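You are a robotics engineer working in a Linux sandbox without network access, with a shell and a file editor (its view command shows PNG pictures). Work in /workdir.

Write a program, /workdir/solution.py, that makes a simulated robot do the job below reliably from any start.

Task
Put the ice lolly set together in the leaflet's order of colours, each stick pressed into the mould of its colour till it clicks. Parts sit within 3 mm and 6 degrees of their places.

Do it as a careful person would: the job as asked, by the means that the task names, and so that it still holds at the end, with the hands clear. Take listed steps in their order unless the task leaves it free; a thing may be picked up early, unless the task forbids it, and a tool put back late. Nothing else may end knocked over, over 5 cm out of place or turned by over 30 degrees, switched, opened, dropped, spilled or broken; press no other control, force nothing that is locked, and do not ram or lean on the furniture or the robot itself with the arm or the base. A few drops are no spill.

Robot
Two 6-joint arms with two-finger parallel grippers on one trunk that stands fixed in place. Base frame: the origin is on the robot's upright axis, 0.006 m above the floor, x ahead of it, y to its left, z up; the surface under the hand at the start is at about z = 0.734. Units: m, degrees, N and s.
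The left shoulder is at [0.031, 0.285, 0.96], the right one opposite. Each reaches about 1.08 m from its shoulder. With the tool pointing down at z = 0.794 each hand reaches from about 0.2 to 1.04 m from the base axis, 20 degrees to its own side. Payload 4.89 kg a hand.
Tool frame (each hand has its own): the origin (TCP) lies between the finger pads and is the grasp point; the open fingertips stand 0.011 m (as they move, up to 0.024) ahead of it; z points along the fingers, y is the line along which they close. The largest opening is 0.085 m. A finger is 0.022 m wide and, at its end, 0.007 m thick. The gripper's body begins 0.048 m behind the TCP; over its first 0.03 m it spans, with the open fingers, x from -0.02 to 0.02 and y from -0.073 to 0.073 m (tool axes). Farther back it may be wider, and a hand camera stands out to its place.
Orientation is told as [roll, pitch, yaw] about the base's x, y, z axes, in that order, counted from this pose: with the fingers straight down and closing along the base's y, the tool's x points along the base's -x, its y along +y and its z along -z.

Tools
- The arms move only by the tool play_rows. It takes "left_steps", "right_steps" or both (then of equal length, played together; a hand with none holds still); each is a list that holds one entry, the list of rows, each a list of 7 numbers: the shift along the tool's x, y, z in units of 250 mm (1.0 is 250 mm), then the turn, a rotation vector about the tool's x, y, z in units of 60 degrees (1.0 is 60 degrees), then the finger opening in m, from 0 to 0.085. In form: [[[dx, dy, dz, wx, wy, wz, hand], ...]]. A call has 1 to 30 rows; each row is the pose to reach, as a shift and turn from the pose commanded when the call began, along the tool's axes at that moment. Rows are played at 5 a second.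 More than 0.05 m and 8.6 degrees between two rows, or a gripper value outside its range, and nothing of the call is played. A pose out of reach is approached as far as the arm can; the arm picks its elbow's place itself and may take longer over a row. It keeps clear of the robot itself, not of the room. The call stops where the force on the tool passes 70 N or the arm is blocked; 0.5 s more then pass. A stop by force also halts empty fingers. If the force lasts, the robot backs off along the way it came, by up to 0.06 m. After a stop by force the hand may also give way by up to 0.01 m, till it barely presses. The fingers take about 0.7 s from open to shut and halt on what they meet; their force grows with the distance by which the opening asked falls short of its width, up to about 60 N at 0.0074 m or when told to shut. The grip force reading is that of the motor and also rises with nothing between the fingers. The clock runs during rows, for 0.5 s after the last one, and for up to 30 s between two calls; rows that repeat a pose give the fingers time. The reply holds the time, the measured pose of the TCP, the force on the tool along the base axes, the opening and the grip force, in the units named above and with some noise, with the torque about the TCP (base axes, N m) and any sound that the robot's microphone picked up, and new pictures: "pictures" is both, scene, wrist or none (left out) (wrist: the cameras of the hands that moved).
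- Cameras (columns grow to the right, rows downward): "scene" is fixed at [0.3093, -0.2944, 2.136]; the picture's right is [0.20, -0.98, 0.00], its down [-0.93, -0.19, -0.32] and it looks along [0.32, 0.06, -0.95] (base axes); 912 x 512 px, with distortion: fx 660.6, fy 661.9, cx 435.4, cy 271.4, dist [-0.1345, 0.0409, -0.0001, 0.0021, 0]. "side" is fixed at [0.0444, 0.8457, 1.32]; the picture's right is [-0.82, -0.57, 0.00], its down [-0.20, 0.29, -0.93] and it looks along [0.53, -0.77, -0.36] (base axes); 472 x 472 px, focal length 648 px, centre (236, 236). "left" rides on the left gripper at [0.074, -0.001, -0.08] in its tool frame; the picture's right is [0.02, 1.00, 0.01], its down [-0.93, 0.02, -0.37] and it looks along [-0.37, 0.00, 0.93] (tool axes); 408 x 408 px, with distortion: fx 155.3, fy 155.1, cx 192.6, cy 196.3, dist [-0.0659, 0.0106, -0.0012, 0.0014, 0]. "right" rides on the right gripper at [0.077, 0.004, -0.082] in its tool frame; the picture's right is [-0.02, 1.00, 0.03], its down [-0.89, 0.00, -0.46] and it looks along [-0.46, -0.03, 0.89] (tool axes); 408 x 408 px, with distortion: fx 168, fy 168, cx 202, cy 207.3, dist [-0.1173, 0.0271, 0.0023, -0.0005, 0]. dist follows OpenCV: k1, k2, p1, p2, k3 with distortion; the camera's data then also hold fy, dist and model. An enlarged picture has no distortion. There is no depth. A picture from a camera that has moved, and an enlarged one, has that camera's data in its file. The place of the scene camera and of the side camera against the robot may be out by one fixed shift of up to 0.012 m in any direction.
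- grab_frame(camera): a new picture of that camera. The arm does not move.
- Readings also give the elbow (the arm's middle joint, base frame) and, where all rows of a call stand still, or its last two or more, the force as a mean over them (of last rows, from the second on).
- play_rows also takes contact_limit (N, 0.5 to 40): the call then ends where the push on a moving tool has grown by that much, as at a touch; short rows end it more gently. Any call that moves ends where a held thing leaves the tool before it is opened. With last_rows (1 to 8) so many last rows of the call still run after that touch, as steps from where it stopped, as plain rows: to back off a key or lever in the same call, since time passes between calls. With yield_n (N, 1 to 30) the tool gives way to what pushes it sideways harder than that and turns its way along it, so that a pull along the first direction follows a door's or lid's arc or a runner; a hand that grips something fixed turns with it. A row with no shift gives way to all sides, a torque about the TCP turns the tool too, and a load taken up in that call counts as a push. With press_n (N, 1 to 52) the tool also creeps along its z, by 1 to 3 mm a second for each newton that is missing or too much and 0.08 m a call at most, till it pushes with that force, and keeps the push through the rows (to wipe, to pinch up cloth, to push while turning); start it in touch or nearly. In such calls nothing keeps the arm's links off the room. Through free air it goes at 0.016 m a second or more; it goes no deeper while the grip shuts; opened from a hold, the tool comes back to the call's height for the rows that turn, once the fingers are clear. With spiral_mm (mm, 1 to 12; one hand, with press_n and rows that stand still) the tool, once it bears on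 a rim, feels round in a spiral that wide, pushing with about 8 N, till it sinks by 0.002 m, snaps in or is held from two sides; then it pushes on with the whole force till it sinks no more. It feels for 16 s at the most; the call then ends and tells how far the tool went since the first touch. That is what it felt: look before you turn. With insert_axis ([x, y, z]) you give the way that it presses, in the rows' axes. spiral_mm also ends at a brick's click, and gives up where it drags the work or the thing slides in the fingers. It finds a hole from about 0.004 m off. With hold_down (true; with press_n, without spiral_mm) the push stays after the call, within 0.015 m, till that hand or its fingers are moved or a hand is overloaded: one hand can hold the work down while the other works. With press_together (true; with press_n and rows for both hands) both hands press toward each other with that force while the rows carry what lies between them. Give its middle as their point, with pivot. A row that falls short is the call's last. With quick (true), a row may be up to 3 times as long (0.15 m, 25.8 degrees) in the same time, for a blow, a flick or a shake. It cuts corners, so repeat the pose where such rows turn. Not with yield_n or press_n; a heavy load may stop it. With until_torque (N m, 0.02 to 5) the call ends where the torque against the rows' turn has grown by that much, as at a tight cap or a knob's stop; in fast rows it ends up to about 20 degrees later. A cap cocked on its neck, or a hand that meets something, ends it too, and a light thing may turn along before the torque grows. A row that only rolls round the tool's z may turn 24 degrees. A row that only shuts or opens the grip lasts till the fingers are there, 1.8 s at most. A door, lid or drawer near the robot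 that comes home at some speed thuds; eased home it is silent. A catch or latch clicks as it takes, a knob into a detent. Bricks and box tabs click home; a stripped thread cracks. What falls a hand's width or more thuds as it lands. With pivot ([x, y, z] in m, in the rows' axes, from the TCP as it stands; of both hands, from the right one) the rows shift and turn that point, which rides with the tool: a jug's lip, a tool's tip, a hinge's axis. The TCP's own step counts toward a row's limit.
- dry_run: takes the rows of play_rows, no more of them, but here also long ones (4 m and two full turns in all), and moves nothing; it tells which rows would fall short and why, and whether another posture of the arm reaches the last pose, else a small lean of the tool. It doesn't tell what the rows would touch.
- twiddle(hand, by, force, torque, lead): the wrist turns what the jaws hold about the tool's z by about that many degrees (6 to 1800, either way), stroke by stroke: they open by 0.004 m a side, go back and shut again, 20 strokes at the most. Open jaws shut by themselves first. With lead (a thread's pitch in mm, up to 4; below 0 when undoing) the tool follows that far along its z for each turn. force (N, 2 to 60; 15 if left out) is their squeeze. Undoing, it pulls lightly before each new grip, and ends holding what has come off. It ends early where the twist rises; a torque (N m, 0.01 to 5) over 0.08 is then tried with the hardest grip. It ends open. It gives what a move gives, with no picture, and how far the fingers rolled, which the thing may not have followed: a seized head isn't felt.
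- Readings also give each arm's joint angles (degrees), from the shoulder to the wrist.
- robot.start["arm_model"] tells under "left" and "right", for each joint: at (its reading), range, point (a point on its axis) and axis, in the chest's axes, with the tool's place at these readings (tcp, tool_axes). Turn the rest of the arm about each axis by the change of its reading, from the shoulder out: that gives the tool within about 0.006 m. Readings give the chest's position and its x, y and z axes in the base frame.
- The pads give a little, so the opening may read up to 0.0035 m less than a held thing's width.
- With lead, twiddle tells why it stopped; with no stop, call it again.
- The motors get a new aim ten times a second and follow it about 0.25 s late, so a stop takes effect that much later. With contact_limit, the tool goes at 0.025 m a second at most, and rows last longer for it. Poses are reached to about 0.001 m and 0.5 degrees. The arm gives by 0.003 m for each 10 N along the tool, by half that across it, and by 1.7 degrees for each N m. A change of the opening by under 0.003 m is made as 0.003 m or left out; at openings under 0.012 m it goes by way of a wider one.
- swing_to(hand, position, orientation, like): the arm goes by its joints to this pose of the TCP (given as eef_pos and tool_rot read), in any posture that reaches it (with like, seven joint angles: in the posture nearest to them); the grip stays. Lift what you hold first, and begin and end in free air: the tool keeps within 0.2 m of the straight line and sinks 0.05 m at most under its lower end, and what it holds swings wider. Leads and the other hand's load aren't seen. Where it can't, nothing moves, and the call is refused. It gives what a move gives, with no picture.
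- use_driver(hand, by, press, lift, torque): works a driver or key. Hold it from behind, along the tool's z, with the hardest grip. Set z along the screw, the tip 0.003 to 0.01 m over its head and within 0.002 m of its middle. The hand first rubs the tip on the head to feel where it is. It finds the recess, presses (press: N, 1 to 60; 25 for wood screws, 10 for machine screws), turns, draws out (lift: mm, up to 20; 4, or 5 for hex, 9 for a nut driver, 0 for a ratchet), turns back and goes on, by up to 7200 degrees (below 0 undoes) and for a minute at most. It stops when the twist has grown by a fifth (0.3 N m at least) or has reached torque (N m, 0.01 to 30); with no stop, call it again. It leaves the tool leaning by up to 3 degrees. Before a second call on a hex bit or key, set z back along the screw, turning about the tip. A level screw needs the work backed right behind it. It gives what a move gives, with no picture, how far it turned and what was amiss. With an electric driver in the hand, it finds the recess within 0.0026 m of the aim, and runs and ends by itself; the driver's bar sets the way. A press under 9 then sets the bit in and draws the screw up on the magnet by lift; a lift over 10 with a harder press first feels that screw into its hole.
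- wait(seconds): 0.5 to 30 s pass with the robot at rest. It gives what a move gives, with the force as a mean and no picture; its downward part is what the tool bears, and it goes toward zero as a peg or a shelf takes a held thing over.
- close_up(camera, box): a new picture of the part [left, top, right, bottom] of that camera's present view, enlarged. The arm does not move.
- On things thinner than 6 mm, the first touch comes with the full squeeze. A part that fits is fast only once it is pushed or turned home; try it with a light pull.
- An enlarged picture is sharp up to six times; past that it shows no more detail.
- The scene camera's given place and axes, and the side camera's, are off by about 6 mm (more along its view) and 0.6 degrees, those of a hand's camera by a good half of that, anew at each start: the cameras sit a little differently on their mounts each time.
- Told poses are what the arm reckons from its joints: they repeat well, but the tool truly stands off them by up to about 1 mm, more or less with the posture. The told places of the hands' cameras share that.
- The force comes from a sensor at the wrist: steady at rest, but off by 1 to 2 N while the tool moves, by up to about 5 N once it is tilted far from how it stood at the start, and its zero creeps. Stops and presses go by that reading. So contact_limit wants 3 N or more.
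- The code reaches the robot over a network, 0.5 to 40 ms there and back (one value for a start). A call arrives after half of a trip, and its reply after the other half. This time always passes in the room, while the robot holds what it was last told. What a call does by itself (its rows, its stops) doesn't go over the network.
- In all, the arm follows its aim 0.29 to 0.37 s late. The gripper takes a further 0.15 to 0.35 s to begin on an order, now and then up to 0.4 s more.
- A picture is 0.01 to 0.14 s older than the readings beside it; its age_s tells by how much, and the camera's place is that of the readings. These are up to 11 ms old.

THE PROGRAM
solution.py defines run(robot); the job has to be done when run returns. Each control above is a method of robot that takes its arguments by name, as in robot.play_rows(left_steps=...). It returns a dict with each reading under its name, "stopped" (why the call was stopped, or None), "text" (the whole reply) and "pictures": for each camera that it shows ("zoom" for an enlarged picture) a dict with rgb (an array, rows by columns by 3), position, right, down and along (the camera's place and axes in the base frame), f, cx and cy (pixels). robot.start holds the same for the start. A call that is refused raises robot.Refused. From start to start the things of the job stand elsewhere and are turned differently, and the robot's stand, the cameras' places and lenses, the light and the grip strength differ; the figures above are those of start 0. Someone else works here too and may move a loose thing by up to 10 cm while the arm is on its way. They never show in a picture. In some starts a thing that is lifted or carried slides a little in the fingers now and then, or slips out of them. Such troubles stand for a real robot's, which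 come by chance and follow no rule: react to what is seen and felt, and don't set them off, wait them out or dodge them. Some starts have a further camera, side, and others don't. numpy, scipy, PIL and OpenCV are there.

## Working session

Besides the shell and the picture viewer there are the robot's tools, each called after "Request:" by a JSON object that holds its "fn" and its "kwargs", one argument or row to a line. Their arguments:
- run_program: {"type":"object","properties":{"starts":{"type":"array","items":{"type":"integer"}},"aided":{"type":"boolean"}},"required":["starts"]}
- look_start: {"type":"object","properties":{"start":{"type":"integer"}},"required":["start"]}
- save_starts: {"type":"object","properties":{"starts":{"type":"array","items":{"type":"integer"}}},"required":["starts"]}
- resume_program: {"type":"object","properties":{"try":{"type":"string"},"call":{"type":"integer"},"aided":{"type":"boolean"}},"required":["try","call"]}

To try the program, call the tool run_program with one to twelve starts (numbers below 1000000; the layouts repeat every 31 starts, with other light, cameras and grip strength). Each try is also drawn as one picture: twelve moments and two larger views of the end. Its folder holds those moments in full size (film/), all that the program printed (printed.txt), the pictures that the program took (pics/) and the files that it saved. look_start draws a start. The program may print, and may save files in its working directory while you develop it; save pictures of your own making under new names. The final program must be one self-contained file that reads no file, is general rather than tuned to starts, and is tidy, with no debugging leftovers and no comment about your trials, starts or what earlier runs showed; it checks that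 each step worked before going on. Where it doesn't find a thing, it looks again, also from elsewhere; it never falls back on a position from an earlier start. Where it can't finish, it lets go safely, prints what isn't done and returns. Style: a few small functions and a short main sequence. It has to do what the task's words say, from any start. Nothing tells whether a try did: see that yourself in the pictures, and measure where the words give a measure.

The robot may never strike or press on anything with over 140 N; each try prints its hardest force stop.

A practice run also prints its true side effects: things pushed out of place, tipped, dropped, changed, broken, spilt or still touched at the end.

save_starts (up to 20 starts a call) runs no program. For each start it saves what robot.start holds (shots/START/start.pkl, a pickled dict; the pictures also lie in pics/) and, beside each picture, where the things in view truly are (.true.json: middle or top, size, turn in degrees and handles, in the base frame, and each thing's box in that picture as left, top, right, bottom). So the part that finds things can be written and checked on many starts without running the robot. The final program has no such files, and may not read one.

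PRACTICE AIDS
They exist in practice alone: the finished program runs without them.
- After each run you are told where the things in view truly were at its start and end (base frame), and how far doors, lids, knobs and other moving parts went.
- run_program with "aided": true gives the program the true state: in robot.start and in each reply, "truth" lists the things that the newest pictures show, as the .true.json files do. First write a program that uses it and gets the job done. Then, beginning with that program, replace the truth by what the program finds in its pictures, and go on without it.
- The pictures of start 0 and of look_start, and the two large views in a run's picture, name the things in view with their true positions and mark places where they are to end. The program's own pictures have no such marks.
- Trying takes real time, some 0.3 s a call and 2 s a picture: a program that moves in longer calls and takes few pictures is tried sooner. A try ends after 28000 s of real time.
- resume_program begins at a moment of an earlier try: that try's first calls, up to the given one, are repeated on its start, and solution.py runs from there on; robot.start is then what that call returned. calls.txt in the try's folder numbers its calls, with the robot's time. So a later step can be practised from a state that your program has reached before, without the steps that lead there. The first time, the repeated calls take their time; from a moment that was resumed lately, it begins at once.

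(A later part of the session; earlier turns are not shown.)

View /workdir/v/a.jpg

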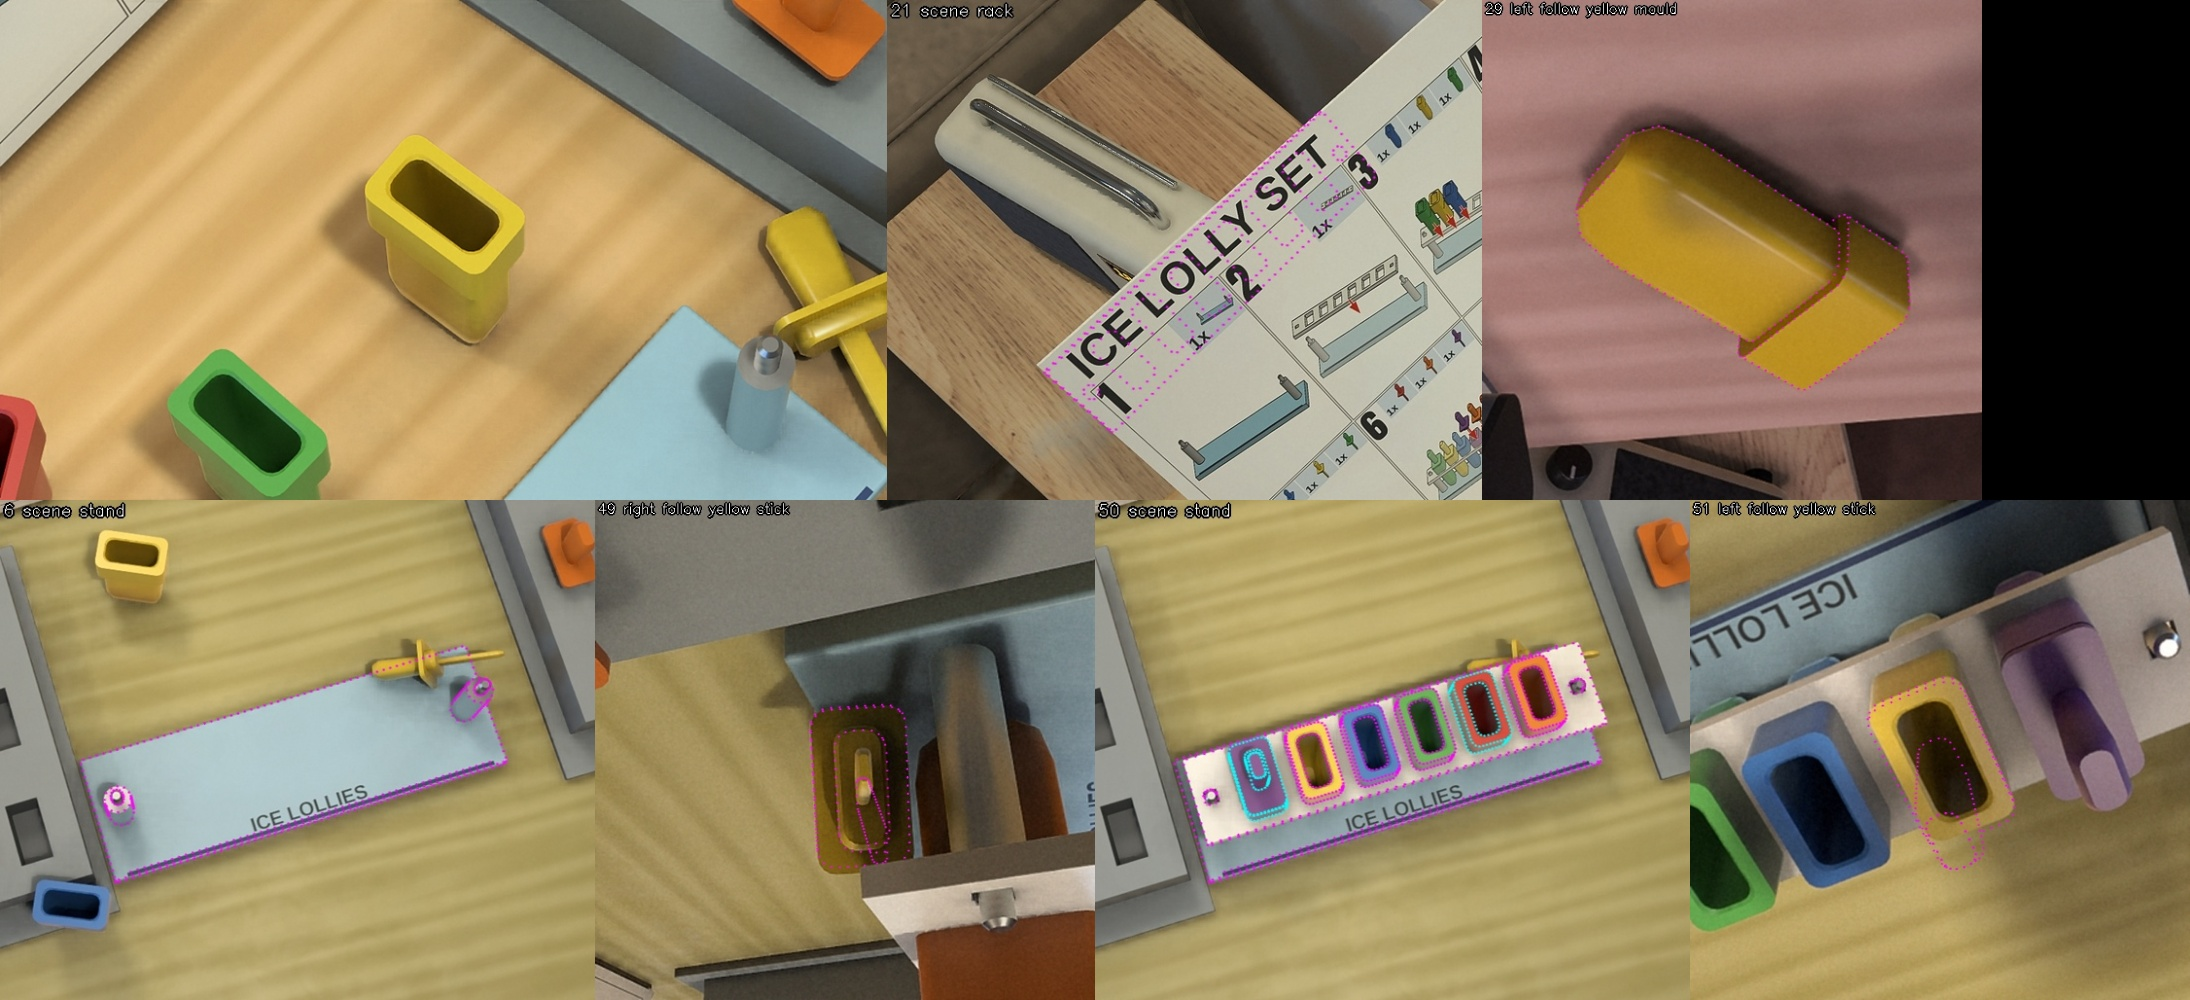

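```bash
cd /workdir && wc -l src/*.py && cat src/70_job.py
```

```text
   72 src/10_geometry.py
  187 src/20_shapes.py
  295 src/30_vision.py
  363 src/40_bench.py
  187 src/50_arm.py
  214 src/60_grasps.py
  404 src/70_job.py
 1722 total
# ---------------------------------------------------------------- the job

class Job:
    def __init__(self, robot):
        self.arms = [Arm(robot, side) for side in MIRRORS]
        self.scene, self.bench = Camera(robot, "scene"), Bench(level=0.74)
        self.shunned = []

    def other(self, arm):
        return self.arms[arm is self.arms[0]]

    def obstacles(self, arm):
        return self.bench.obstacles() + [gripper(self.other(arm).place, self.other(arm).width)]

    def move(self, arm, goal):
        arm.travel(goal, self.obstacles(arm))

    def park(self, *arms):
        for arm in arms:
            self.move(arm, arm.home)

    # ------------------------------------------------------------ looking

    def aim(self, arm, point, away, roll=0):
        """Bring an open hand's camera to look down at a point from a distance."""
        self.park(self.other(arm))
        toward = point - MIRRORS[arm.side][:3, :3] @ SHOULDER
        heading, sight = np.degrees(np.arctan2(toward[1], toward[0])), (arm.camera.mount @ shift(z=away))[:3, 3]
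        for lean in range(0, 60, 5):
            place = pose(point) @ turn("z", heading) @ turn("y", -lean) @ turn("z", roll) @ DOWN @ pose(-sight)
            if strain(arm.side, place) < 0.5 and clearance(gripper(place, WIDE_OPEN), self.obstacles(arm), 0.02) > 0.015:
                arm.opening = WIDE_OPEN
                return self.move(arm, place)
        raise Trouble(f"the {arm.side} camera can't be brought to look there")

    def overviews(self):
        """Whole pictures of the table: from the scene camera, then from the hands."""
        yield self.scene.overview()
        for arm, (x, y) in itertools.product(self.arms, [(0.85, 0.15), (0.6, 0.15), (0.8, 0.55)]):
            self.aim(arm, np.array([x, y * MIRRORS[arm.side][1, 1], self.bench.level]), 0.45)
            yield arm.camera.overview()

    def find_fixtures(self):
        """Find the large things that are not known. Gives their matches."""
        bench, matches = self.bench, []
        for overview in self.overviews():
            for kind in [kind for kind in FIXTURES if kind not in bench.things]:
                if found := bench.find_fixture(overview, kind):
                    thing, view = found
                    bench.things[kind], bench.size = thing, bench.size or thing.size
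                    matches += settle(view, thing, bench.besides(thing), 0.004, 0.01)[2]
                    if "board" in kind:
                        balance(view, thing)
            if all(kind in bench.things for kind in FIXTURES):
                return matches
        raise Trouble(f"the {bench.missing()[0]} is not to be seen")

    def sight_pads(self, arm):
        """The score and matches of a hand's own finger pads, whose place is known, in its camera."""
        view = arm.camera.look(apply(arm.place, np.array([0, 0, -0.008])), 0.07)
        view.fingers = []
        known = Thing("pads", arm.place, shape=Shape(pads(arm.width / MM), spacing=1.0))
        score, matches = best_of(fit([trial], view, [movable([trial], 5, 0.5, view.place)], [], (1.5, 1, 1, 0.7, 0.7))
                                 for trial in scan(view, known, 0.013))
        return score, [found._replace(thing=known) for found in matches or ()]

    def calibrate(self):
        """Find the large things in all cameras, and so the cameras' errors, the table and the set's size."""
        bench = self.bench = Bench(self.bench.level)
        self.park(*self.arms)
        matches, freedoms = self.find_fixtures(), [mounting(self.scene, 15, 1)]
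        for arm, own in zip(self.arms, (["mould board", "rack"], ["stick board"])):
            sightings = []
            for kinds, roll in ((own, 0), (["stand"], -45), (["stand"], 45)):
                middle = bench.things[kinds[0]].middle
                self.aim(arm, middle, 0.33, roll)
                view = arm.camera.look(middle, 0.21)
                for thing in map(bench.things.get, kinds):
                    _, seen, _ = settle(view, thing, bench.besides(thing), 0.05, 0.05)
                    matches += fit([seen], view, [movable([seen], 10, 2), resizable([seen], 0.03)], [])[1]
                    if "board" in thing.kind:
                        balance(view, seen)
                freedoms.append(standpoint(view, 0.6, 0.1))
                sightings.append(self.sight_pads(arm))
            matches += best_of(sightings)[1]
            freedoms.append(mounting(arm.camera, 4, 0.5))
        matches = [m._replace(thing=bench.things.get(m.thing.kind, m.thing)) for m in matches]
        leaflet, kit = bench.things["leaflet"], bench.besides(bench.things["leaflet"])
        for thing in kit:
            thing.size = bench.size
        freedoms += [movable([thing], (40, 40, 0), (0, 0, 5)) for thing in bench.besides()]
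        freedoms += [movable([bench.things["rack"]], (0, 0, 4), 2), movable(bench.besides(), (0, 0, 20), 0),
                     resizable(kit, 0.03), resizable([leaflet], 0.03), movable([leaflet], 0, 3)]
        adjust(freedoms, (60, 40, 20, 10, 5, 3, 2, 1.5, 1, 1), lambda reach: matches)
        if any(agreement([found], 1.5 * MM) < (0.25 if "board" in found.thing.kind else 0.42) for found in matches):
            raise Trouble("the cameras disagree about where things stand")
        bench.level, bench.size, bench.size_doubt = bench.things["stand"].place[2, 3], kit[0].size, 0

    def read_leaflet(self):
        """Read the order of the colours, with the scene camera or else with a hand's."""
        bench, arm = self.bench, self.arms[1]
        bench.order = read_order(self.scene, bench.things["leaflet"])
        if not bench.order:
            self.aim(arm, bench.things["leaflet"].outward((0.15, 0.06, 0)), 0.35)
            bench.order = read_order(arm.camera, bench.things["leaflet"])
            self.park(arm)
        if not bench.order:
            raise Trouble("the leaflet can't be read")
        for camera in [self.scene] + [arm.camera for arm in self.arms]:
            camera.hues = bench.order

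    def survey(self, needed="stand"):
        """With the hands out of the way, check on all things and search for those that are gone."""
        bench = self.bench
        self.park(*self.arms)
        for thing in bench.besides(*bench.built):
            if not bench.follow(self.scene, thing):
                if thing.kind == "stand":
                    self.find_assembly(self.overviews())
                else:
                    del bench.things[str(thing)]
        self.find_fixtures()
        self.park(*self.arms)
        if not bench.order:
            self.read_leaflet()
        for overview in self.overviews() if bench.missing() else ():
            bench.find_parts(overview)
            if needed in bench.things:
                break
        if needed not in bench.things:
            raise Trouble(f"the {needed} is not to be seen")

    def find_again(self, name):
        """Search for a part anew, unless it is in its seat, and see from close by how it lies."""
        bench = self.bench
        if name in bench.things and not bench.entered(bench.things[name]):
            del bench.things[name]
        self.survey(name)
        part = bench.things[name]
        arm = self.arms[int(part.middle[1] < 0)]
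        self.aim(arm, part.middle, 0.25)
        bench.follow(arm.camera, part)

    def find_assembly(self, overviews):
        """Find the stand, with what is built on it, after it was moved."""
        bench, before, lead = self.bench, self.bench.things["stand"].place, self.bench.assembly()[:2][-1]
        for overview in overviews:
            for guess in varied(search(overview, [spun(lead, yaw) for yaw in range(-60, 61, 3)], 0.2, 3 * MM), 4):
                bench.move_stand(guess.place @ inv(lead.place) @ before)
                if bench.follow(overview.camera, bench.things["stand"]):
                    return
                bench.move_stand(before)
        raise Trouble("the stand is not to be seen")

    def look_at_held(self, arm):
        """See how the held part sits between the fingers, unless they hide it."""
        part = arm.part
        view = arm.camera.look(part.middle, part.shape.radius + 0.01)
        score, seen = fit_held(view, arm, self.bench.besides(part))
        if score > 0.4:
            part.place, arm.grasp = seen.place, arm.grasp._replace(hold=inv(seen.place) @ arm.place)

    # ------------------------------------------------------------ handling

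    def approach(self, arm, place):
        """Bring the open hand to where it sees what it is to grip at a pose."""
        for back in (0.07, 0.09, 0.11, 0.14, 0.18):
            if clearance(gripper(place @ shift(z=-back), WIDE_OPEN), self.obstacles(arm), 0.016) > 0.015:
                break
        if clearance(gripper(arm.place, WIDE_OPEN), self.obstacles(arm), 0.01) < 5 * MM:
            arm.slide(arm.place @ shift(z=-0.05))
        arm.opening = WIDE_OPEN
        self.move(arm, place @ shift(z=-back))
        if arm.width < WIDE_OPEN - 5 * MM:
            arm.play([arm.place] * 3)

    def grip(self, arm, part, grasp):
        place = part.place @ grasp.hold
        arm.opening = grasp.width + 2 * finger_room(place, grasp.width, self.obstacles(arm))[1]
        arm.trace(arm.line(place @ shift(z=-distance(place, arm.place))))
        if arm.width > arm.opening + 4 * MM:
            arm.play([arm.place] * 2)
        arm.slide(place @ shift(z=-0.035))
        if arm.feel(place, 6) and distance(place, arm.place) > 2.5 * MM:
            arm.slide(arm.place @ shift(z=-0.06))
            raise Trouble(f"the fingers met something on the way to the {part}")
        arm.close_on(part, grasp)

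    def pick(self, part):
        """Take a part up from where it lies. Gives the arm that holds it."""
        arm, grasp = plan_pick(self.bench, self.arms, part, self.shunned)
        for _ in range(3):
            self.park(self.other(arm))
            self.approach(arm, part.place @ grasp.hold)
            planned = arm, part.place @ grasp.hold
            if not self.bench.follow(arm.camera, part):
                self.shunned.append(grasp)
                raise Trouble(f"the {part} is not where it was")
            arm, grasp = plan_pick(self.bench, self.arms, part, self.shunned)
            if arm is planned[0] and rows_between(planned[1], part.place @ grasp.hold, 0.01) < 2:
                self.shunned.append(grasp)
                self.grip(arm, part, grasp)
                self.shunned.pop()
                return arm
        raise Trouble(f"the {part} looks different from each side")

    def lift(self, arm):
        aside = plan_lift(self.bench, arm)
        if aside.any():
            arm.slide(pose(aside) @ arm.place, 0.008)
        arm.slide(shift(z=0.07) @ arm.place, 0.012)

    def hand_over(self, giver):
        """Pass the held part to the other hand, which takes its other end. Gives that arm."""
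        taker, part = self.other(giver), giver.part
        grasp, place = plan_hand_over(self.bench, giver, taker)
        self.move(giver, place @ giver.grasp.hold)
        self.look_at_held(giver)
        self.approach(taker, part.place @ grasp.hold)
        view, fingers = taker.camera.look(part.middle, 0.07), [gripper(giver.place, giver.width)]
        score, seen = best_of(refine(guess, view, fingers) for guess in (part, fit_held(view, giver, fingers)[1]))
        if score < 0.5:
            raise Trouble(f"the {part} is not seen in the other hand")
        part.place = seen.place
        self.grip(taker, part, grasp)
        giver.let_go()
        self.park(giver)
        return taker

    def can_seat(self, arm):
        """Whether the held part is better seated as it is held than after further hand-overs."""
        cost = best_seating(self.bench, arm.side, arm.part, [arm.grasp])[0]
        best = best_seating(self.bench, arm.side, arm.part, grasps(arm.part.kind, self.bench.size))[0]
        return cost < best + 2.5 * HAND_OVER_COST or arm.part.kind == "rack"

    def hover(self, arm):
        """Bring the held part to where its seat can be seen from above."""
        part = arm.part
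        _, choice = best_seating(self.bench, arm.side, part, [arm.grasp])
        if not choice:
            raise Trouble(f"the {part} can't be seated as it is held")
        seat, aside = choice[1], 0.11 * (part.kind == "rack")
        lookouts = [seat @ shift(0, y, HOVER[part.kind] + aside / 3) @ arm.grasp.hold for y in (-aside, aside)]
        self.move(arm, min(lookouts, key=lambda place: 100 * distance(place @ arm.camera.mount, seat)
                           + 5 * distance(place, arm.home) + strain(arm.side, place)))

    def sight_seat(self, arm):
        """Look at the held part and at its seat; False if the stand is not there."""
        bench, part = self.bench, arm.part
        self.look_at_held(arm)
        view = arm.camera.look(part.at(bench.seat(part)).middle, 0.2 if part.kind == "rack" else 0.12)
        if not bench.follow_stand(view):
            return False
        if part.kind == "stick":
            mould = bench.things[f"{part.colour} mould"]
            fit([mould], view, [movable([mould], (0.5, 0.5, 0), (0, 0, 1))], bench.besides(mould), (2, 1.5, 1))
        return True

    def over_seat(self, arm, height):
        return shift(z=height) @ self.bench.seat(arm.part) @ arm.grasp.hold

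    def lower(self, arm):
        """Lower the held part, circling lightly where it lands on an edge; True if it found its way in."""
        bench, part = self.bench, arm.part
        arm.feel(self.over_seat(arm, -4 * MM), 5)
        for radius in (2.5, 4.5):
            if not bench.entered(part):
                arm.push_down(4, radius)
        if part.kind == "stick" and not part.clicked and bench.offset(part)[2] < 0.012:
            arm.push_down(4, 3.5)
        return bench.entered(part)

    def insert(self, arm):
        for _ in range(4):
            self.hover(arm)
            if self.sight_seat(arm):
                self.move(arm, self.over_seat(arm, HOVER[arm.part.kind] - 5 * MM))
                if self.lower(arm):
                    return
                arm.slide(self.over_seat(arm, HOVER[arm.part.kind]), 0.015)
            else:
                self.move(arm, pose((0.58, arm.home[1, 3], self.bench.level + 0.2)) @ DOWN)
                self.find_assembly([self.scene.overview()])
        raise Trouble(f"the {arm.part} does not go in")

    def straighten(self, arm):
        """Draw a part that sits askew in its seat back a little, and lower it straight."""
        arm.slide(self.over_seat(arm, 0.012), 0.004)
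        self.sight_seat(arm)
        arm.slide(self.over_seat(arm, 0.012), 0.004)
        self.lower(arm)

    def press(self, arm):
        """Press the held part home, harder whenever it stalls. A stick is home when it clicks."""
        def home():
            return part.clicked if part.kind == "stick" else self.bench.offset(part)[2] < 2 * MM

        part = arm.part
        if not home():
            for force in PUSHES[part.kind]:
                sinking = True
                while sinking and not home():
                    sinking = arm.push_down(force) > 3 * MM
            arm.push_down(6)

    def clear_seat(self, part):
        """Move away the loose parts that lie where this one belongs."""
        bench = self.bench
        for other in bench.besides(part, *bench.built):
            if other.kind in RESTS and clearance(part.at(bench.seat(part)), [other], MM) < 0:
                arm = self.pick(other)
                self.lift(arm)
                self.set_down(arm)

    def put_in(self, name):
        """Take a part to its seat and make sure that it sits there."""
        if name not in self.bench.things:
            self.survey(name)
        bench, part = self.bench, self.bench.things[name]
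        self.clear_seat(part)
        arm = self.pick(part)
        if bench.entered(part):
            self.straighten(arm)
        else:
            self.lift(arm)
            for _ in range(4):
                if not self.can_seat(arm):
                    arm = self.hand_over(arm)
            self.insert(arm)
        self.press(arm)
        arm.let_go(finger_room(arm.place, arm.width, bench.obstacles(part))[1] / (1 + (part.kind == "rack")))
        part.place = bench.seat(part)
        bench.built.append(part)
        if not (part.clicked if part.kind == "stick" else self.seen_seated(arm.camera, part)):
            bench.built.remove(part)
            raise Trouble(f"the {part} is not home")

    def seen_seated(self, camera, part):
        bench = self.bench
        view = camera.look(part.middle, 0.2 if part.kind == "rack" else 0.1)
        if not bench.follow_stand(view):
            return False
        seat = part.place = bench.seat(part)
        score, _ = fit([part], view, [movable([part], 2, 2)], bench.besides(part))
        if score < 0.45 or norm(bench.offset(part)) > 2.5 * MM:
            return False
        twist = twist_of(inv(seat) @ part.place)
        part.place = seat @ twisted(np.r_[bench.offset(part)[:2], 0, 0, 0, twist[5]])
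        return True

    def set_down(self, arm):
        """Put what a hand holds on a free spot of the table."""
        bench, part = self.bench, arm.part
        spots = np.array([(x, y * MIRRORS[arm.side][1, 1], bench.level + 0.01)
                          for x in (0.6, 0.55, 0.5) for y in np.arange(0.05, 0.45, 0.05)])
        enough = part.shape.radius + 0.06
        spot = max(spots, key=lambda spot: min(thing.gap(spot[None], enough) for thing in bench.besides(part)))
        place = pose(spot) @ DOWN
        place = shift(z=bench.level - part.at(place @ inv(arm.grasp.hold)).points[:, 2].min()) @ place
        self.park(self.other(arm))
        self.move(arm, shift(z=0.04) @ place)
        arm.feel(shift(z=-0.01) @ place, 4)
        arm.let_go(0.012)

    # ------------------------------------------------------------ the steps

    def attempt(self, step, tries, recover=None):
        """Try a step with free hands, with a recovery before each further try; True once it has worked."""
        for attempt in range(tries):
            try:
                for arm in self.arms:
                    if arm.part:
                        self.set_down(arm)
                if attempt and recover:
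                    recover()
                step()
                return True
            except Trouble as trouble:
                print(f"Trouble: {trouble}.")
        return False

    def install(self, name):
        self.shunned = []
        if not self.attempt(lambda: self.put_in(name), 6, lambda: self.find_again(name)):
            self.attempt(self.survey, 2)

    def undone(self):
        """The parts that are not put in, and the sticks that a last look does not show in their places."""
        bench = self.bench
        if bench.built:
            bench.follow(self.scene, bench.things["stand"])
        done = [str(part) for part in bench.built if part.kind != "stick" or bench.shows_in_place(self.scene, part)]
        return [name for name in bench.steps() if name not in done]


def run(robot):
    job = Job(robot)
    if job.attempt(job.calibrate, 4) and job.attempt(job.survey, 3):
        for name in 2 * job.bench.steps():
            if job.bench.due(name):
                job.install(name)
    job.attempt(lambda: job.park(*job.arms), 3)
    undone = job.undone()
    print(f"Not done: {', '.join(undone)}." if undone else "The set is put together.")
```

```bash
cd /workdir && cat src/40_bench.py
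```

```text
# ---------------------------------------------------------------- finding things on the table

FIXTURES = {"rack": "grey", "mould board": "grey", "leaflet": "grey", "stand": "pale blue", "stick board": "grey"}

# The tilts and rolls in which parts come to rest on a flat top, and those of parts that lean on something.
RESTS = {"mould": [(0, 0), (86, 0), (86, 90)],
         "stick": [(0, 0), (104, 0), (75, 0), (112, 90), (65, 90), (100, 45), (100, -45)]}
ODD_RESTS = [(180, 0), *itertools.product((22, 45, 68, 90, 112, 135), (0, 45, 90, -45))]

# How high a part sits on what bears it (mm), how far above that it hovers, below which height it is
# on its way in, and the forces that press it.
SEAT_HEIGHT = {"rack": POST_TOP, "mould": RACK_TOP - COLLAR, "stick": MOULD_TOP - GUARD}
HOVER = {"rack": 0.03, "mould": 0.08, "stick": 0.065}
ENTRY = {"rack": 0.004, "mould": 0.044, "stick": 0.038}
PUSHES = {"rack": [10], "mould": [10, 25], "stick": [25, 34, 43, 52]}


def bearer_of(name):
    return "stand" if name == "rack" else "rack" if "mould" in name else name.replace("stick", "mould")


def alike_round(place, other):
    """A pose, turned by half a turn if that makes its x point more like the other's."""
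    return place @ turn("z", 180 * (place[:3, 0] @ other[:3, 0] < 0))


def spun(thing, yaw):
    return thing.at(pose(thing.middle) @ turn("z", yaw) @ pose(-thing.middle) @ thing.place)


def resting(thing, attitude, spot):
    """A thing in an attitude, set down on a spot."""
    thing = thing.at(attitude)
    return thing.at(pose(spot - np.r_[thing.middle[:2], thing.points[:, 2].min()]) @ attitude)


def best_of(results):
    return max(results, key=lambda result: result[0], default=(0, None))


def varied(results, count):
    """The best few among ranked guesses that clearly differ from each other."""
    chosen = []
    for _, guess in results:
        if len(chosen) < count and all(abs(guess.points - other.points).max() > 0.02 for other in chosen):
            chosen.append(guess)
    return chosen


def upright(thing):
    return thing.place[2, 2] > 0.97


def along_ray(view, point, height):
    """The point at a height that a view shows in the same place as the given one."""
    return view.eye + (point - view.eye) * (height - view.eye[2]) / (point[2] - view.eye[2])


def distinct(view, part, thing):
    """Whether a part found in a view neither runs through a known thing nor is that thing itself."""
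    solid = part.points[part.shape.points[:, 2] >= 0.05 * upright(part)]
    middle = along_ray(view, part.middle, thing.middle[2]) if thing.kind == part.kind else part.middle
    return thing.gap(solid) > -8 * MM and norm(middle - thing.middle) > 0.012


def colour_gaps(view, part, others):
    """How far the colour that a part shows is from each of the six; under 1 it may be the same."""
    rgb = view.colours(part.outward(part.shape.inner[view.visible(part, others)]))
    hue, saturation, glare = view.camera.tones(rgb)
    weights = (1.1 - glare) * (saturation * rgb.max(2)) ** 2 + 1e-9
    mean = np.average(np.exp(1j * np.radians(hue - 8 * glare)), weights=weights)
    pale = abs(mean) < 0.6 or np.median(saturation) < 0.2
    return {colour: abs(hue_gap(np.angle(mean, deg=True), reference)) / (20 if HUES[colour] < 60 else 40) + pale
            for colour, reference in view.camera.hues.items()}


def refine(part, view, others):
    """The best fit of a part from its pose, from that tilted and from its mirror image, with its score."""
    axes, ray = part.place[:3, :3], unit(part.middle - view.eye)
    starts = [axes]
    if not upright(part):
        starts += [axes @ turn(axis, angle)[:3, :3] for axis in "xyz" for angle in (-12, 12)]
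        starts += [(np.eye(3) - 2 * np.outer(ray, ray)) @ axes * (-1, 1, 1)]
    results = []
    for start in starts:
        trial = part.at(pose(part.middle, start) @ pose(-part.size * part.shape.middle))
        freedom = movable([trial], 4, (3, 3, 8) if upright(part) else 15)
        results.append((fit([trial], view, [freedom], others, (4, 3, 2, 2, 1.5, 1.5, 1, 1))[0], trial))
    return best_of(results)


def fit_held(view, arm, others):
    """The best fit of a held part, with its score. It may have slid or swung between the pads."""
    def trial(x, z, angle, roll):
        seen = arm.part.at(pivot @ shift(x * MM, 0, z * MM) @ turn("y", angle) @ inv(pivot) @ arm.part.place
                           @ turn("z", roll))
        doubt = 2 if x or z or angle else 0.6
        freedoms = [movable([seen], (doubt, 0.4, doubt), (1.5, 4 if angle else 1.5, 1.5), pivot),
                    movable([seen], 0, (0, 0, arm.grasp.skew / 3), seen.place)]
        return fit([seen], view, freedoms, others)[0] - 0.04 * (bool(x) + bool(z)) - 0.1 * bool(angle), seen

    pivot, rolls = arm.place @ shift(z=fingertip(arm.width) - 0.01), {0, arm.grasp.skew}
    results = [trial(0, 0, 0, roll) for roll in rolls]
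    if best_of(results)[0] < 0.75:
        slides = itertools.product(range(-8, 9, 4), range(-8, 13, 4), [0], rolls)
        swings = itertools.product([0], (-5, 0, 5), range(-40, 41, 8), rolls)
        results += itertools.starmap(trial, [*slides, *swings])
    return best_of(results)


def settle(view, guess, others, reach, size_doubt=0):
    """Fit a large thing to a close-up from a rough guess. Gives the score, the thing and its matches."""
    guesses = [spun(Thing(guess.kind, guess.place, guess.size * factor, guess.colour), yaw)
               for factor in np.unique(1 + size_doubt * np.linspace(-1, 1, 5)) for yaw in range(-4, 5)]
    rise, tilt = {"rack": (4, 2), "leaflet": (0, 1)}.get(guess.kind, (0, 0))
    results = []
    for _, thing in search(view, guesses, reach, 2 * MM, others)[:3] or [(0, guesses[0])]:
        freedoms = [movable([thing], (20, 20, rise), (tilt, tilt, 4)), resizable([thing], size_doubt)]
        score, matches = fit([thing], view, freedoms, others, (7, 5, 4, 3, 2, 1.5, 1.5))
        results.append((score, thing, matches))
    return best_of(results)


def balance(view, board):
    """Set the white balance of a view's camera from the grey top of a board."""
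    top = MM * np.array([(x, y, 46) for x in range(-110, 111, 10) for y in (-55, 0, 55)])
    grey = np.median(view.colours(board.outward(top))[0], 0) + 1e-3
    view.camera.gains = grey.mean() / grey


def facing(view, stand):
    """The stand, turned so that the side with the dark stripe and lettering is its front."""
    lettering = MM * np.array([(x, y, 14) for x in range(-42, 43) for y in (-43, -38, -36, -34)])
    return max([stand, spun(stand, 180)], key=lambda turned: view.colours(turned.outward(lettering)).mean(2).std())


def read_order(camera, leaflet):
    """The colours, with their hues, from left to right in the leaflet's view from above; or None."""
    cell = 0.5 * MM
    panel = leaflet.place @ shift(0.151 * leaflet.size, 0.063 * leaflet.size)
    image = camera.look(panel[:3, 3], 0.08).flat(panel, 0.06 * leaflet.size, 0.02, cell * leaflet.size)
    hue, saturation, _ = camera.tones(cv2.blur(image, (10, 20)))
    columns = np.arange(30, 90)[:, None] + round(12 * MM / cell) * np.arange(6)
    vivid = saturation[:, columns].mean(2)
    row, first = np.unravel_index(vivid.argmax(), vivid.shape)
    hue, saturation = hue[row, columns[first]], saturation[row, columns[first]]
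    off = abs(hue_gap(hue[:, None], np.array(list(HUES.values()))))
    patches, colours = linear_sum_assignment(off ** 2)
    if off[patches, colours].max() < 35 and saturation.min() > 0.2:
        return {list(HUES)[k]: shade for k, shade in zip(colours, hue)}
    return None


class Bench:
    """Where the things on the table were last seen, and which of them are put together."""

    def __init__(self, level):
        self.level, self.size, self.size_doubt = level, None, 0.03
        self.things, self.built, self.order = {}, [], None

    def besides(self, *things):
        return [thing for thing in self.things.values() if thing not in things]

    def obstacles(self, *but):
        return self.besides(*but) + [Thing("table", shift(z=self.level))]

    def assembly(self):
        return [self.things["stand"], *self.built]

    def steps(self):
        """The names of the parts in the order in which the leaflet puts them in."""
        return ["rack"] + [f"{colour} {kind}" for kind in RESTS for colour in self.order or HUES]

    def due(self, name):
        """Whether a part is yet to be put in, and what bears it is in place."""
        return self.things.get(name) not in self.built and self.things.get(bearer_of(name)) in self.assembly()

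    def seat(self, part):
        """The pose in which a part belongs, the nearer way round."""
        bearer = alike_round(self.things[bearer_of(str(part))].place, self.things["stand"].place)
        x = SLOTS[list(self.order).index(part.colour)] if part.kind == "mould" else 0
        return alike_round(bearer @ pose(np.array([x, 0, SEAT_HEIGHT[part.kind]]) * MM * self.size), part.place)

    def offset(self, part):
        """How far a part's top is from where it would be on its seat, in the seat's axes."""
        seat, top = self.seat(part), (0, 0, part.shape.highs[:, 2].max())
        return (part.outward(top) - part.at(seat).outward(top)) @ seat[:3, :3]

    def entered(self, part):
        x, y, z = self.offset(part)
        return abs(x) < 0.008 and abs(y) < 0.013 and -0.015 < z < ENTRY[part.kind] and upright(part)

    def centre_of(self, view):
        return along_ray(view, view.eye + view.place[:3, 2], self.level)

    def locate(self, view, guess, others, reach):
        """Fit a large thing to a close-up from a rough guess, with its score. The rack may lie aslant."""
        def laid(height, yaw=0, pitch=0, roll=0):
            heading = np.degrees(np.arctan2(guess.place[1, 0], guess.place[0, 0]))
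            spot = along_ray(view, guess.middle, self.level + height)
            return resting(guess, turn("z", heading + yaw) @ turn("y", pitch) @ turn("x", roll), spot)

        results = [settle(view, guess, others, reach, self.size_doubt)]
        if guess.kind == "rack" and not self.size_doubt:
            results.append(settle(view, laid(0), others, reach))
            if best_of(results)[0] < 0.7:
                aslant = itertools.product((0, 0.015, 0.045, 0.085), (-4, 0, 4), range(-20, 21, 4), range(-60, 61, 15))
                guesses = [rack for rack in itertools.starmap(laid, aslant)
                           if rack.place[:3, 2] @ unit(view.eye - rack.middle) > 0.6]
                results += [settle(view, rough, others, 0.004)
                            for _, rough in search(view, guesses, reach, 2 * MM, others)[:8]]
        return best_of(results)[:2]

    def find_fixture(self, overview, kind):
        """Search a whole picture for a large thing. Gives it with a close-up of it, if it is found."""
        spot = pose(self.centre_of(overview)) @ shift(z=0.02 * (kind == "rack"))
        if kind == "leaflet":
            guesses = [Thing(kind, spot @ shift(0.15) @ turn("z", yaw) @ turn("x", 60), 1, FIXTURES[kind])
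                       for yaw in range(-126, -53, 3)]
        else:
            guesses = [Thing(kind, spot @ turn("z", yaw), size, FIXTURES[kind])
                       for yaw in range(0, 360 if "board" in kind else 180, 4)
                       for size in ([self.size] if self.size else np.arange(0.91, 1.11, 0.03))]
        others = self.besides(self.things.get(kind), *self.built * (kind == "stand"))
        results = [(0, None, None)]
        for guess in varied(search(overview, guesses, 0.55, 5 * MM, taken=others * (kind != "rack")), 6):
            if best_of(results)[0] < (0.75 if kind == "rack" else 0.55):
                view = overview.camera.look(guess.middle, guess.shape.radius + 0.03)
                results += [(*self.locate(view, spun(guess, flip), others, 0.046), view)
                            for flip in ([0, 180] if kind == "stick board" else [0])]
        score, thing, view = best_of(results)
        return score > 0.45 and len(view.visible(thing)) > 120 and (facing(view, thing) if kind == "stand" else thing, view)

    def spots(self, overview, colours):
        """Places where something of a part's size and of one of the colours may be, the likeliest first."""
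        cell, centre = 4 * MM, self.centre_of(overview) + (0, 0, 0.03)
        image = overview.flat(pose(centre), 0.6, 0.8, cell)
        busy = ramp(cv2.GaussianBlur(np.sqrt(norm(edge_field(image), axis=2)), (0, 0), 4), 0.01, 0.035)
        disc = cv2.getStructuringElement(cv2.MORPH_ELLIPSE, (19, 19))
        peaks = []
        for colour in colours:
            alike = cv2.GaussianBlur(overview.camera.likeness(image, colour), (0, 0), 1.5)
            table = np.percentile(alike[125:275, 75:200], 70)
            alike = cv2.morphologyEx(ramp(alike, table, 1.01), cv2.MORPH_TOPHAT, disc) * busy
            while alike.max() > 0.05:
                row, column = np.unravel_index(alike.argmax(), alike.shape)
                peaks.append((alike.max(), centre + (column * cell - 0.6, row * cell - 0.8, 0), colour))
                cv2.circle(alike, (int(column), int(row)), 10, 0, -1)
        return [peak[1:] for peak in sorted(peaks, key=lambda peak: -peak[0]) if 0.25 < peak[1][0] < 1.22]

    def lodged(self, part):
        """A part as it would sit, straight or cocked, had it dropped into any of the six seats."""
        rim, shoulder = (MOULD_TOP - COLLAR, GUARD) if part.kind == "stick" else (0, COLLAR)
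        return [part.at(self.things["stand"].place @ pose(np.array([x, 0, POST_TOP + RACK_TOP + rim + up]) * MM * self.size)
                        @ turn("x", tilt) @ shift(z=-shoulder * MM * self.size))
                for x in SLOTS for up, tilt in ((2, 0), (10, 0), (25, 0), (4, -10), (4, 10)) if self.built]

    def recognise(self, view, spot, sought, rests, others):
        """The best fit of a part near a spot, on the table or on what stands there, with its score."""
        tops = [(thing, thing.points[:, 2].max()) for thing in others]
        levels = [top for thing, top in tops if thing.gap(along_ray(view, spot, top)[None]) < 3 * MM]
        guesses = [part for part in self.lodged(sought) if norm(along_ray(view, spot, part.middle[2]) - part.middle) < 0.04]
        for level in [self.level + 3 * MM] + levels:
            ground = along_ray(view, spot, level + 0.03) - (0, 0, 0.03)
            laid = [resting(sought, turn("y", tilt) @ turn("z", roll), ground) for tilt, roll in rests]
            turned = [spun(part, yaw) for part in laid for yaw in range(0, 180 if upright(part) else 360, 10)]
            ranked = [part for _, part in search(view, turned, 0.05, 1.5 * MM, others)]
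            guesses += ranked[:10] + [*filter(upright, ranked[10:])][:2]
        results = []
        for part in guesses:
            score, _ = fit([part], view, [movable([part], (6, 6, 3), (3, 3, 8) if upright(part) else 12)], others)
            if all(distinct(view, part, thing) for thing in others):
                results.append((score, part))
        score, part = best_of(results)
        return refine(part, view, others) if score > 0.35 else (0, None)

    def find_parts(self, overview):
        """Search a whole picture for the parts that are not known."""
        wanted = {kind: [colour for colour in HUES if f"{colour} {kind}" not in self.things] for kind in RESTS}
        found, others, looks = {kind: [] for kind in RESTS}, self.besides(), 0
        for spot, colour in self.spots(overview, sorted({*wanted["mould"], *wanted["stick"]})):
            if looks > 30 or all(sum(f[0] > 0.7 for f in found[kind]) >= len(wanted[kind]) for kind in RESTS):
                break
            around = along_ray(overview, spot, self.level) + 8 * MM * np.array(ring(2, 2, 0))
            known = [thing for thing in others if thing.kind in (*RESTS, "leaflet") and thing not in self.built]
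            if not any(thing.hides(around, overview.eye).any() for thing in known):
                view, looks = overview.camera.look(spot, 0.09), looks + 1
                sought = [Thing(kind, np.eye(4), self.size, colour) for kind in RESTS if wanted[kind]]
                results = [self.recognise(view, spot, part, RESTS[part.kind], others) for part in sought]
                if 0 < best_of(results)[0] < 0.65:
                    results += [self.recognise(view, spot, part, ODD_RESTS, others) for part in sought]
                score, part = best_of(results)
                if score > 0.55:
                    gaps = colour_gaps(view, part, others)
                    if any(gaps[colour] < 1 for colour in wanted[part.kind]):
                        found[part.kind].append((score, part, gaps))
                        others.append(part)
        for kind in RESTS:
            self.name_parts(found[kind], wanted[kind])

    def name_parts(self, found, colours):
        """Share out the colours among the parts found."""
        costs = [[min(gaps[colour], 2) ** 2 - 5 * score for colour in colours] for score, _, gaps in found]
        for row, column in zip(*linear_sum_assignment(np.reshape(costs, (len(found), len(colours))))):
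            _, part, gaps = found[row]
            if gaps[colours[column]] < 1:
                part.colour = colours[column]
                self.things[str(part)] = part

    def move_stand(self, place):
        """The stand is seen at a new pose, and with it all that is built on it."""
        motion = place @ inv(self.things["stand"].place)
        for thing in self.assembly():
            thing.place = motion @ thing.place

    def follow_stand(self, view, reach=0.015):
        """Update the pose of the assembly from a view; False if it is not near where it was."""
        others = self.besides(*self.assembly())
        trials = [thing.at(thing.place) for thing in self.assembly()]
        lead = trials[min(1, len(self.built))]
        _, rough = best_of(search(view, [spun(lead, yaw) for yaw in (0, -2, 2)], reach, 1.5 * MM,
                                  others + trials[2:]))
        results = []
        for motion in [np.eye(4)] + ([rough.place @ inv(lead.place)] if rough else []):
            moved = [trial.at(motion @ trial.place) for trial in trials]
            score, _ = fit(moved, view, [movable(moved, (5, 5, 1), (0, 0, 3))], others, (3, 2, 2, 1.5, 1.5, 1.2))
            results.append((score, moved[0]))
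        score, stand = best_of(results)
        if score > 0.45:
            self.move_stand(stand.place)
        return score > 0.45

    def follow(self, camera, thing):
        """Update the pose of a loose thing from a close-up; False if it is not near where it was."""
        view, others = camera.look(thing.middle, thing.shape.radius + 0.02), self.besides(thing)
        if thing.kind == "stand":
            return self.follow_stand(view)
        if thing.kind in FIXTURES:
            score, found = self.locate(view, thing, others, 0.03)
        else:
            rough = search(view, [spun(thing, yaw) for yaw in (0, -8, 8)], 0.015, MM, others)[:1]
            lodged = [guess for guess in self.lodged(thing) if norm(guess.middle - thing.middle) < 0.015]
            results = [refine(guess, view, others) for guess in [thing, *lodged] + [r[1] for r in rough]]
            if camera.arm and best_of(results)[0] < 0.68:
                results.append(self.recognise(view, thing.middle, thing, RESTS[thing.kind] + ODD_RESTS, others))
            score, found = best_of(results)
            score *= score > 0.55 and colour_gaps(view, found, others)[thing.colour] < 1.2
        if score > 0.45:
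            height = found.middle[2] + max(0, self.level - found.points[:, 2].min())
            thing.place = pose(along_ray(view, found.middle, height) - found.middle) @ found.place
        return score > 0.45

    def missing(self):
        return [name for name in dict.fromkeys([*FIXTURES, *self.steps()]) if name not in self.things]

    def shows_in_place(self, camera, part):
        """Whether a close-up shows a part on its seat, in the colour that belongs there."""
        view, others = camera.look(part.middle, 0.06), self.besides(part)
        score, seen = refine(part, view, others)
        gaps = colour_gaps(view, seen, others)
        return score > 0.45 and norm(self.offset(seen)[:2]) < 3 * MM and gaps[part.colour] < min(gaps.values()) + 0.3
```

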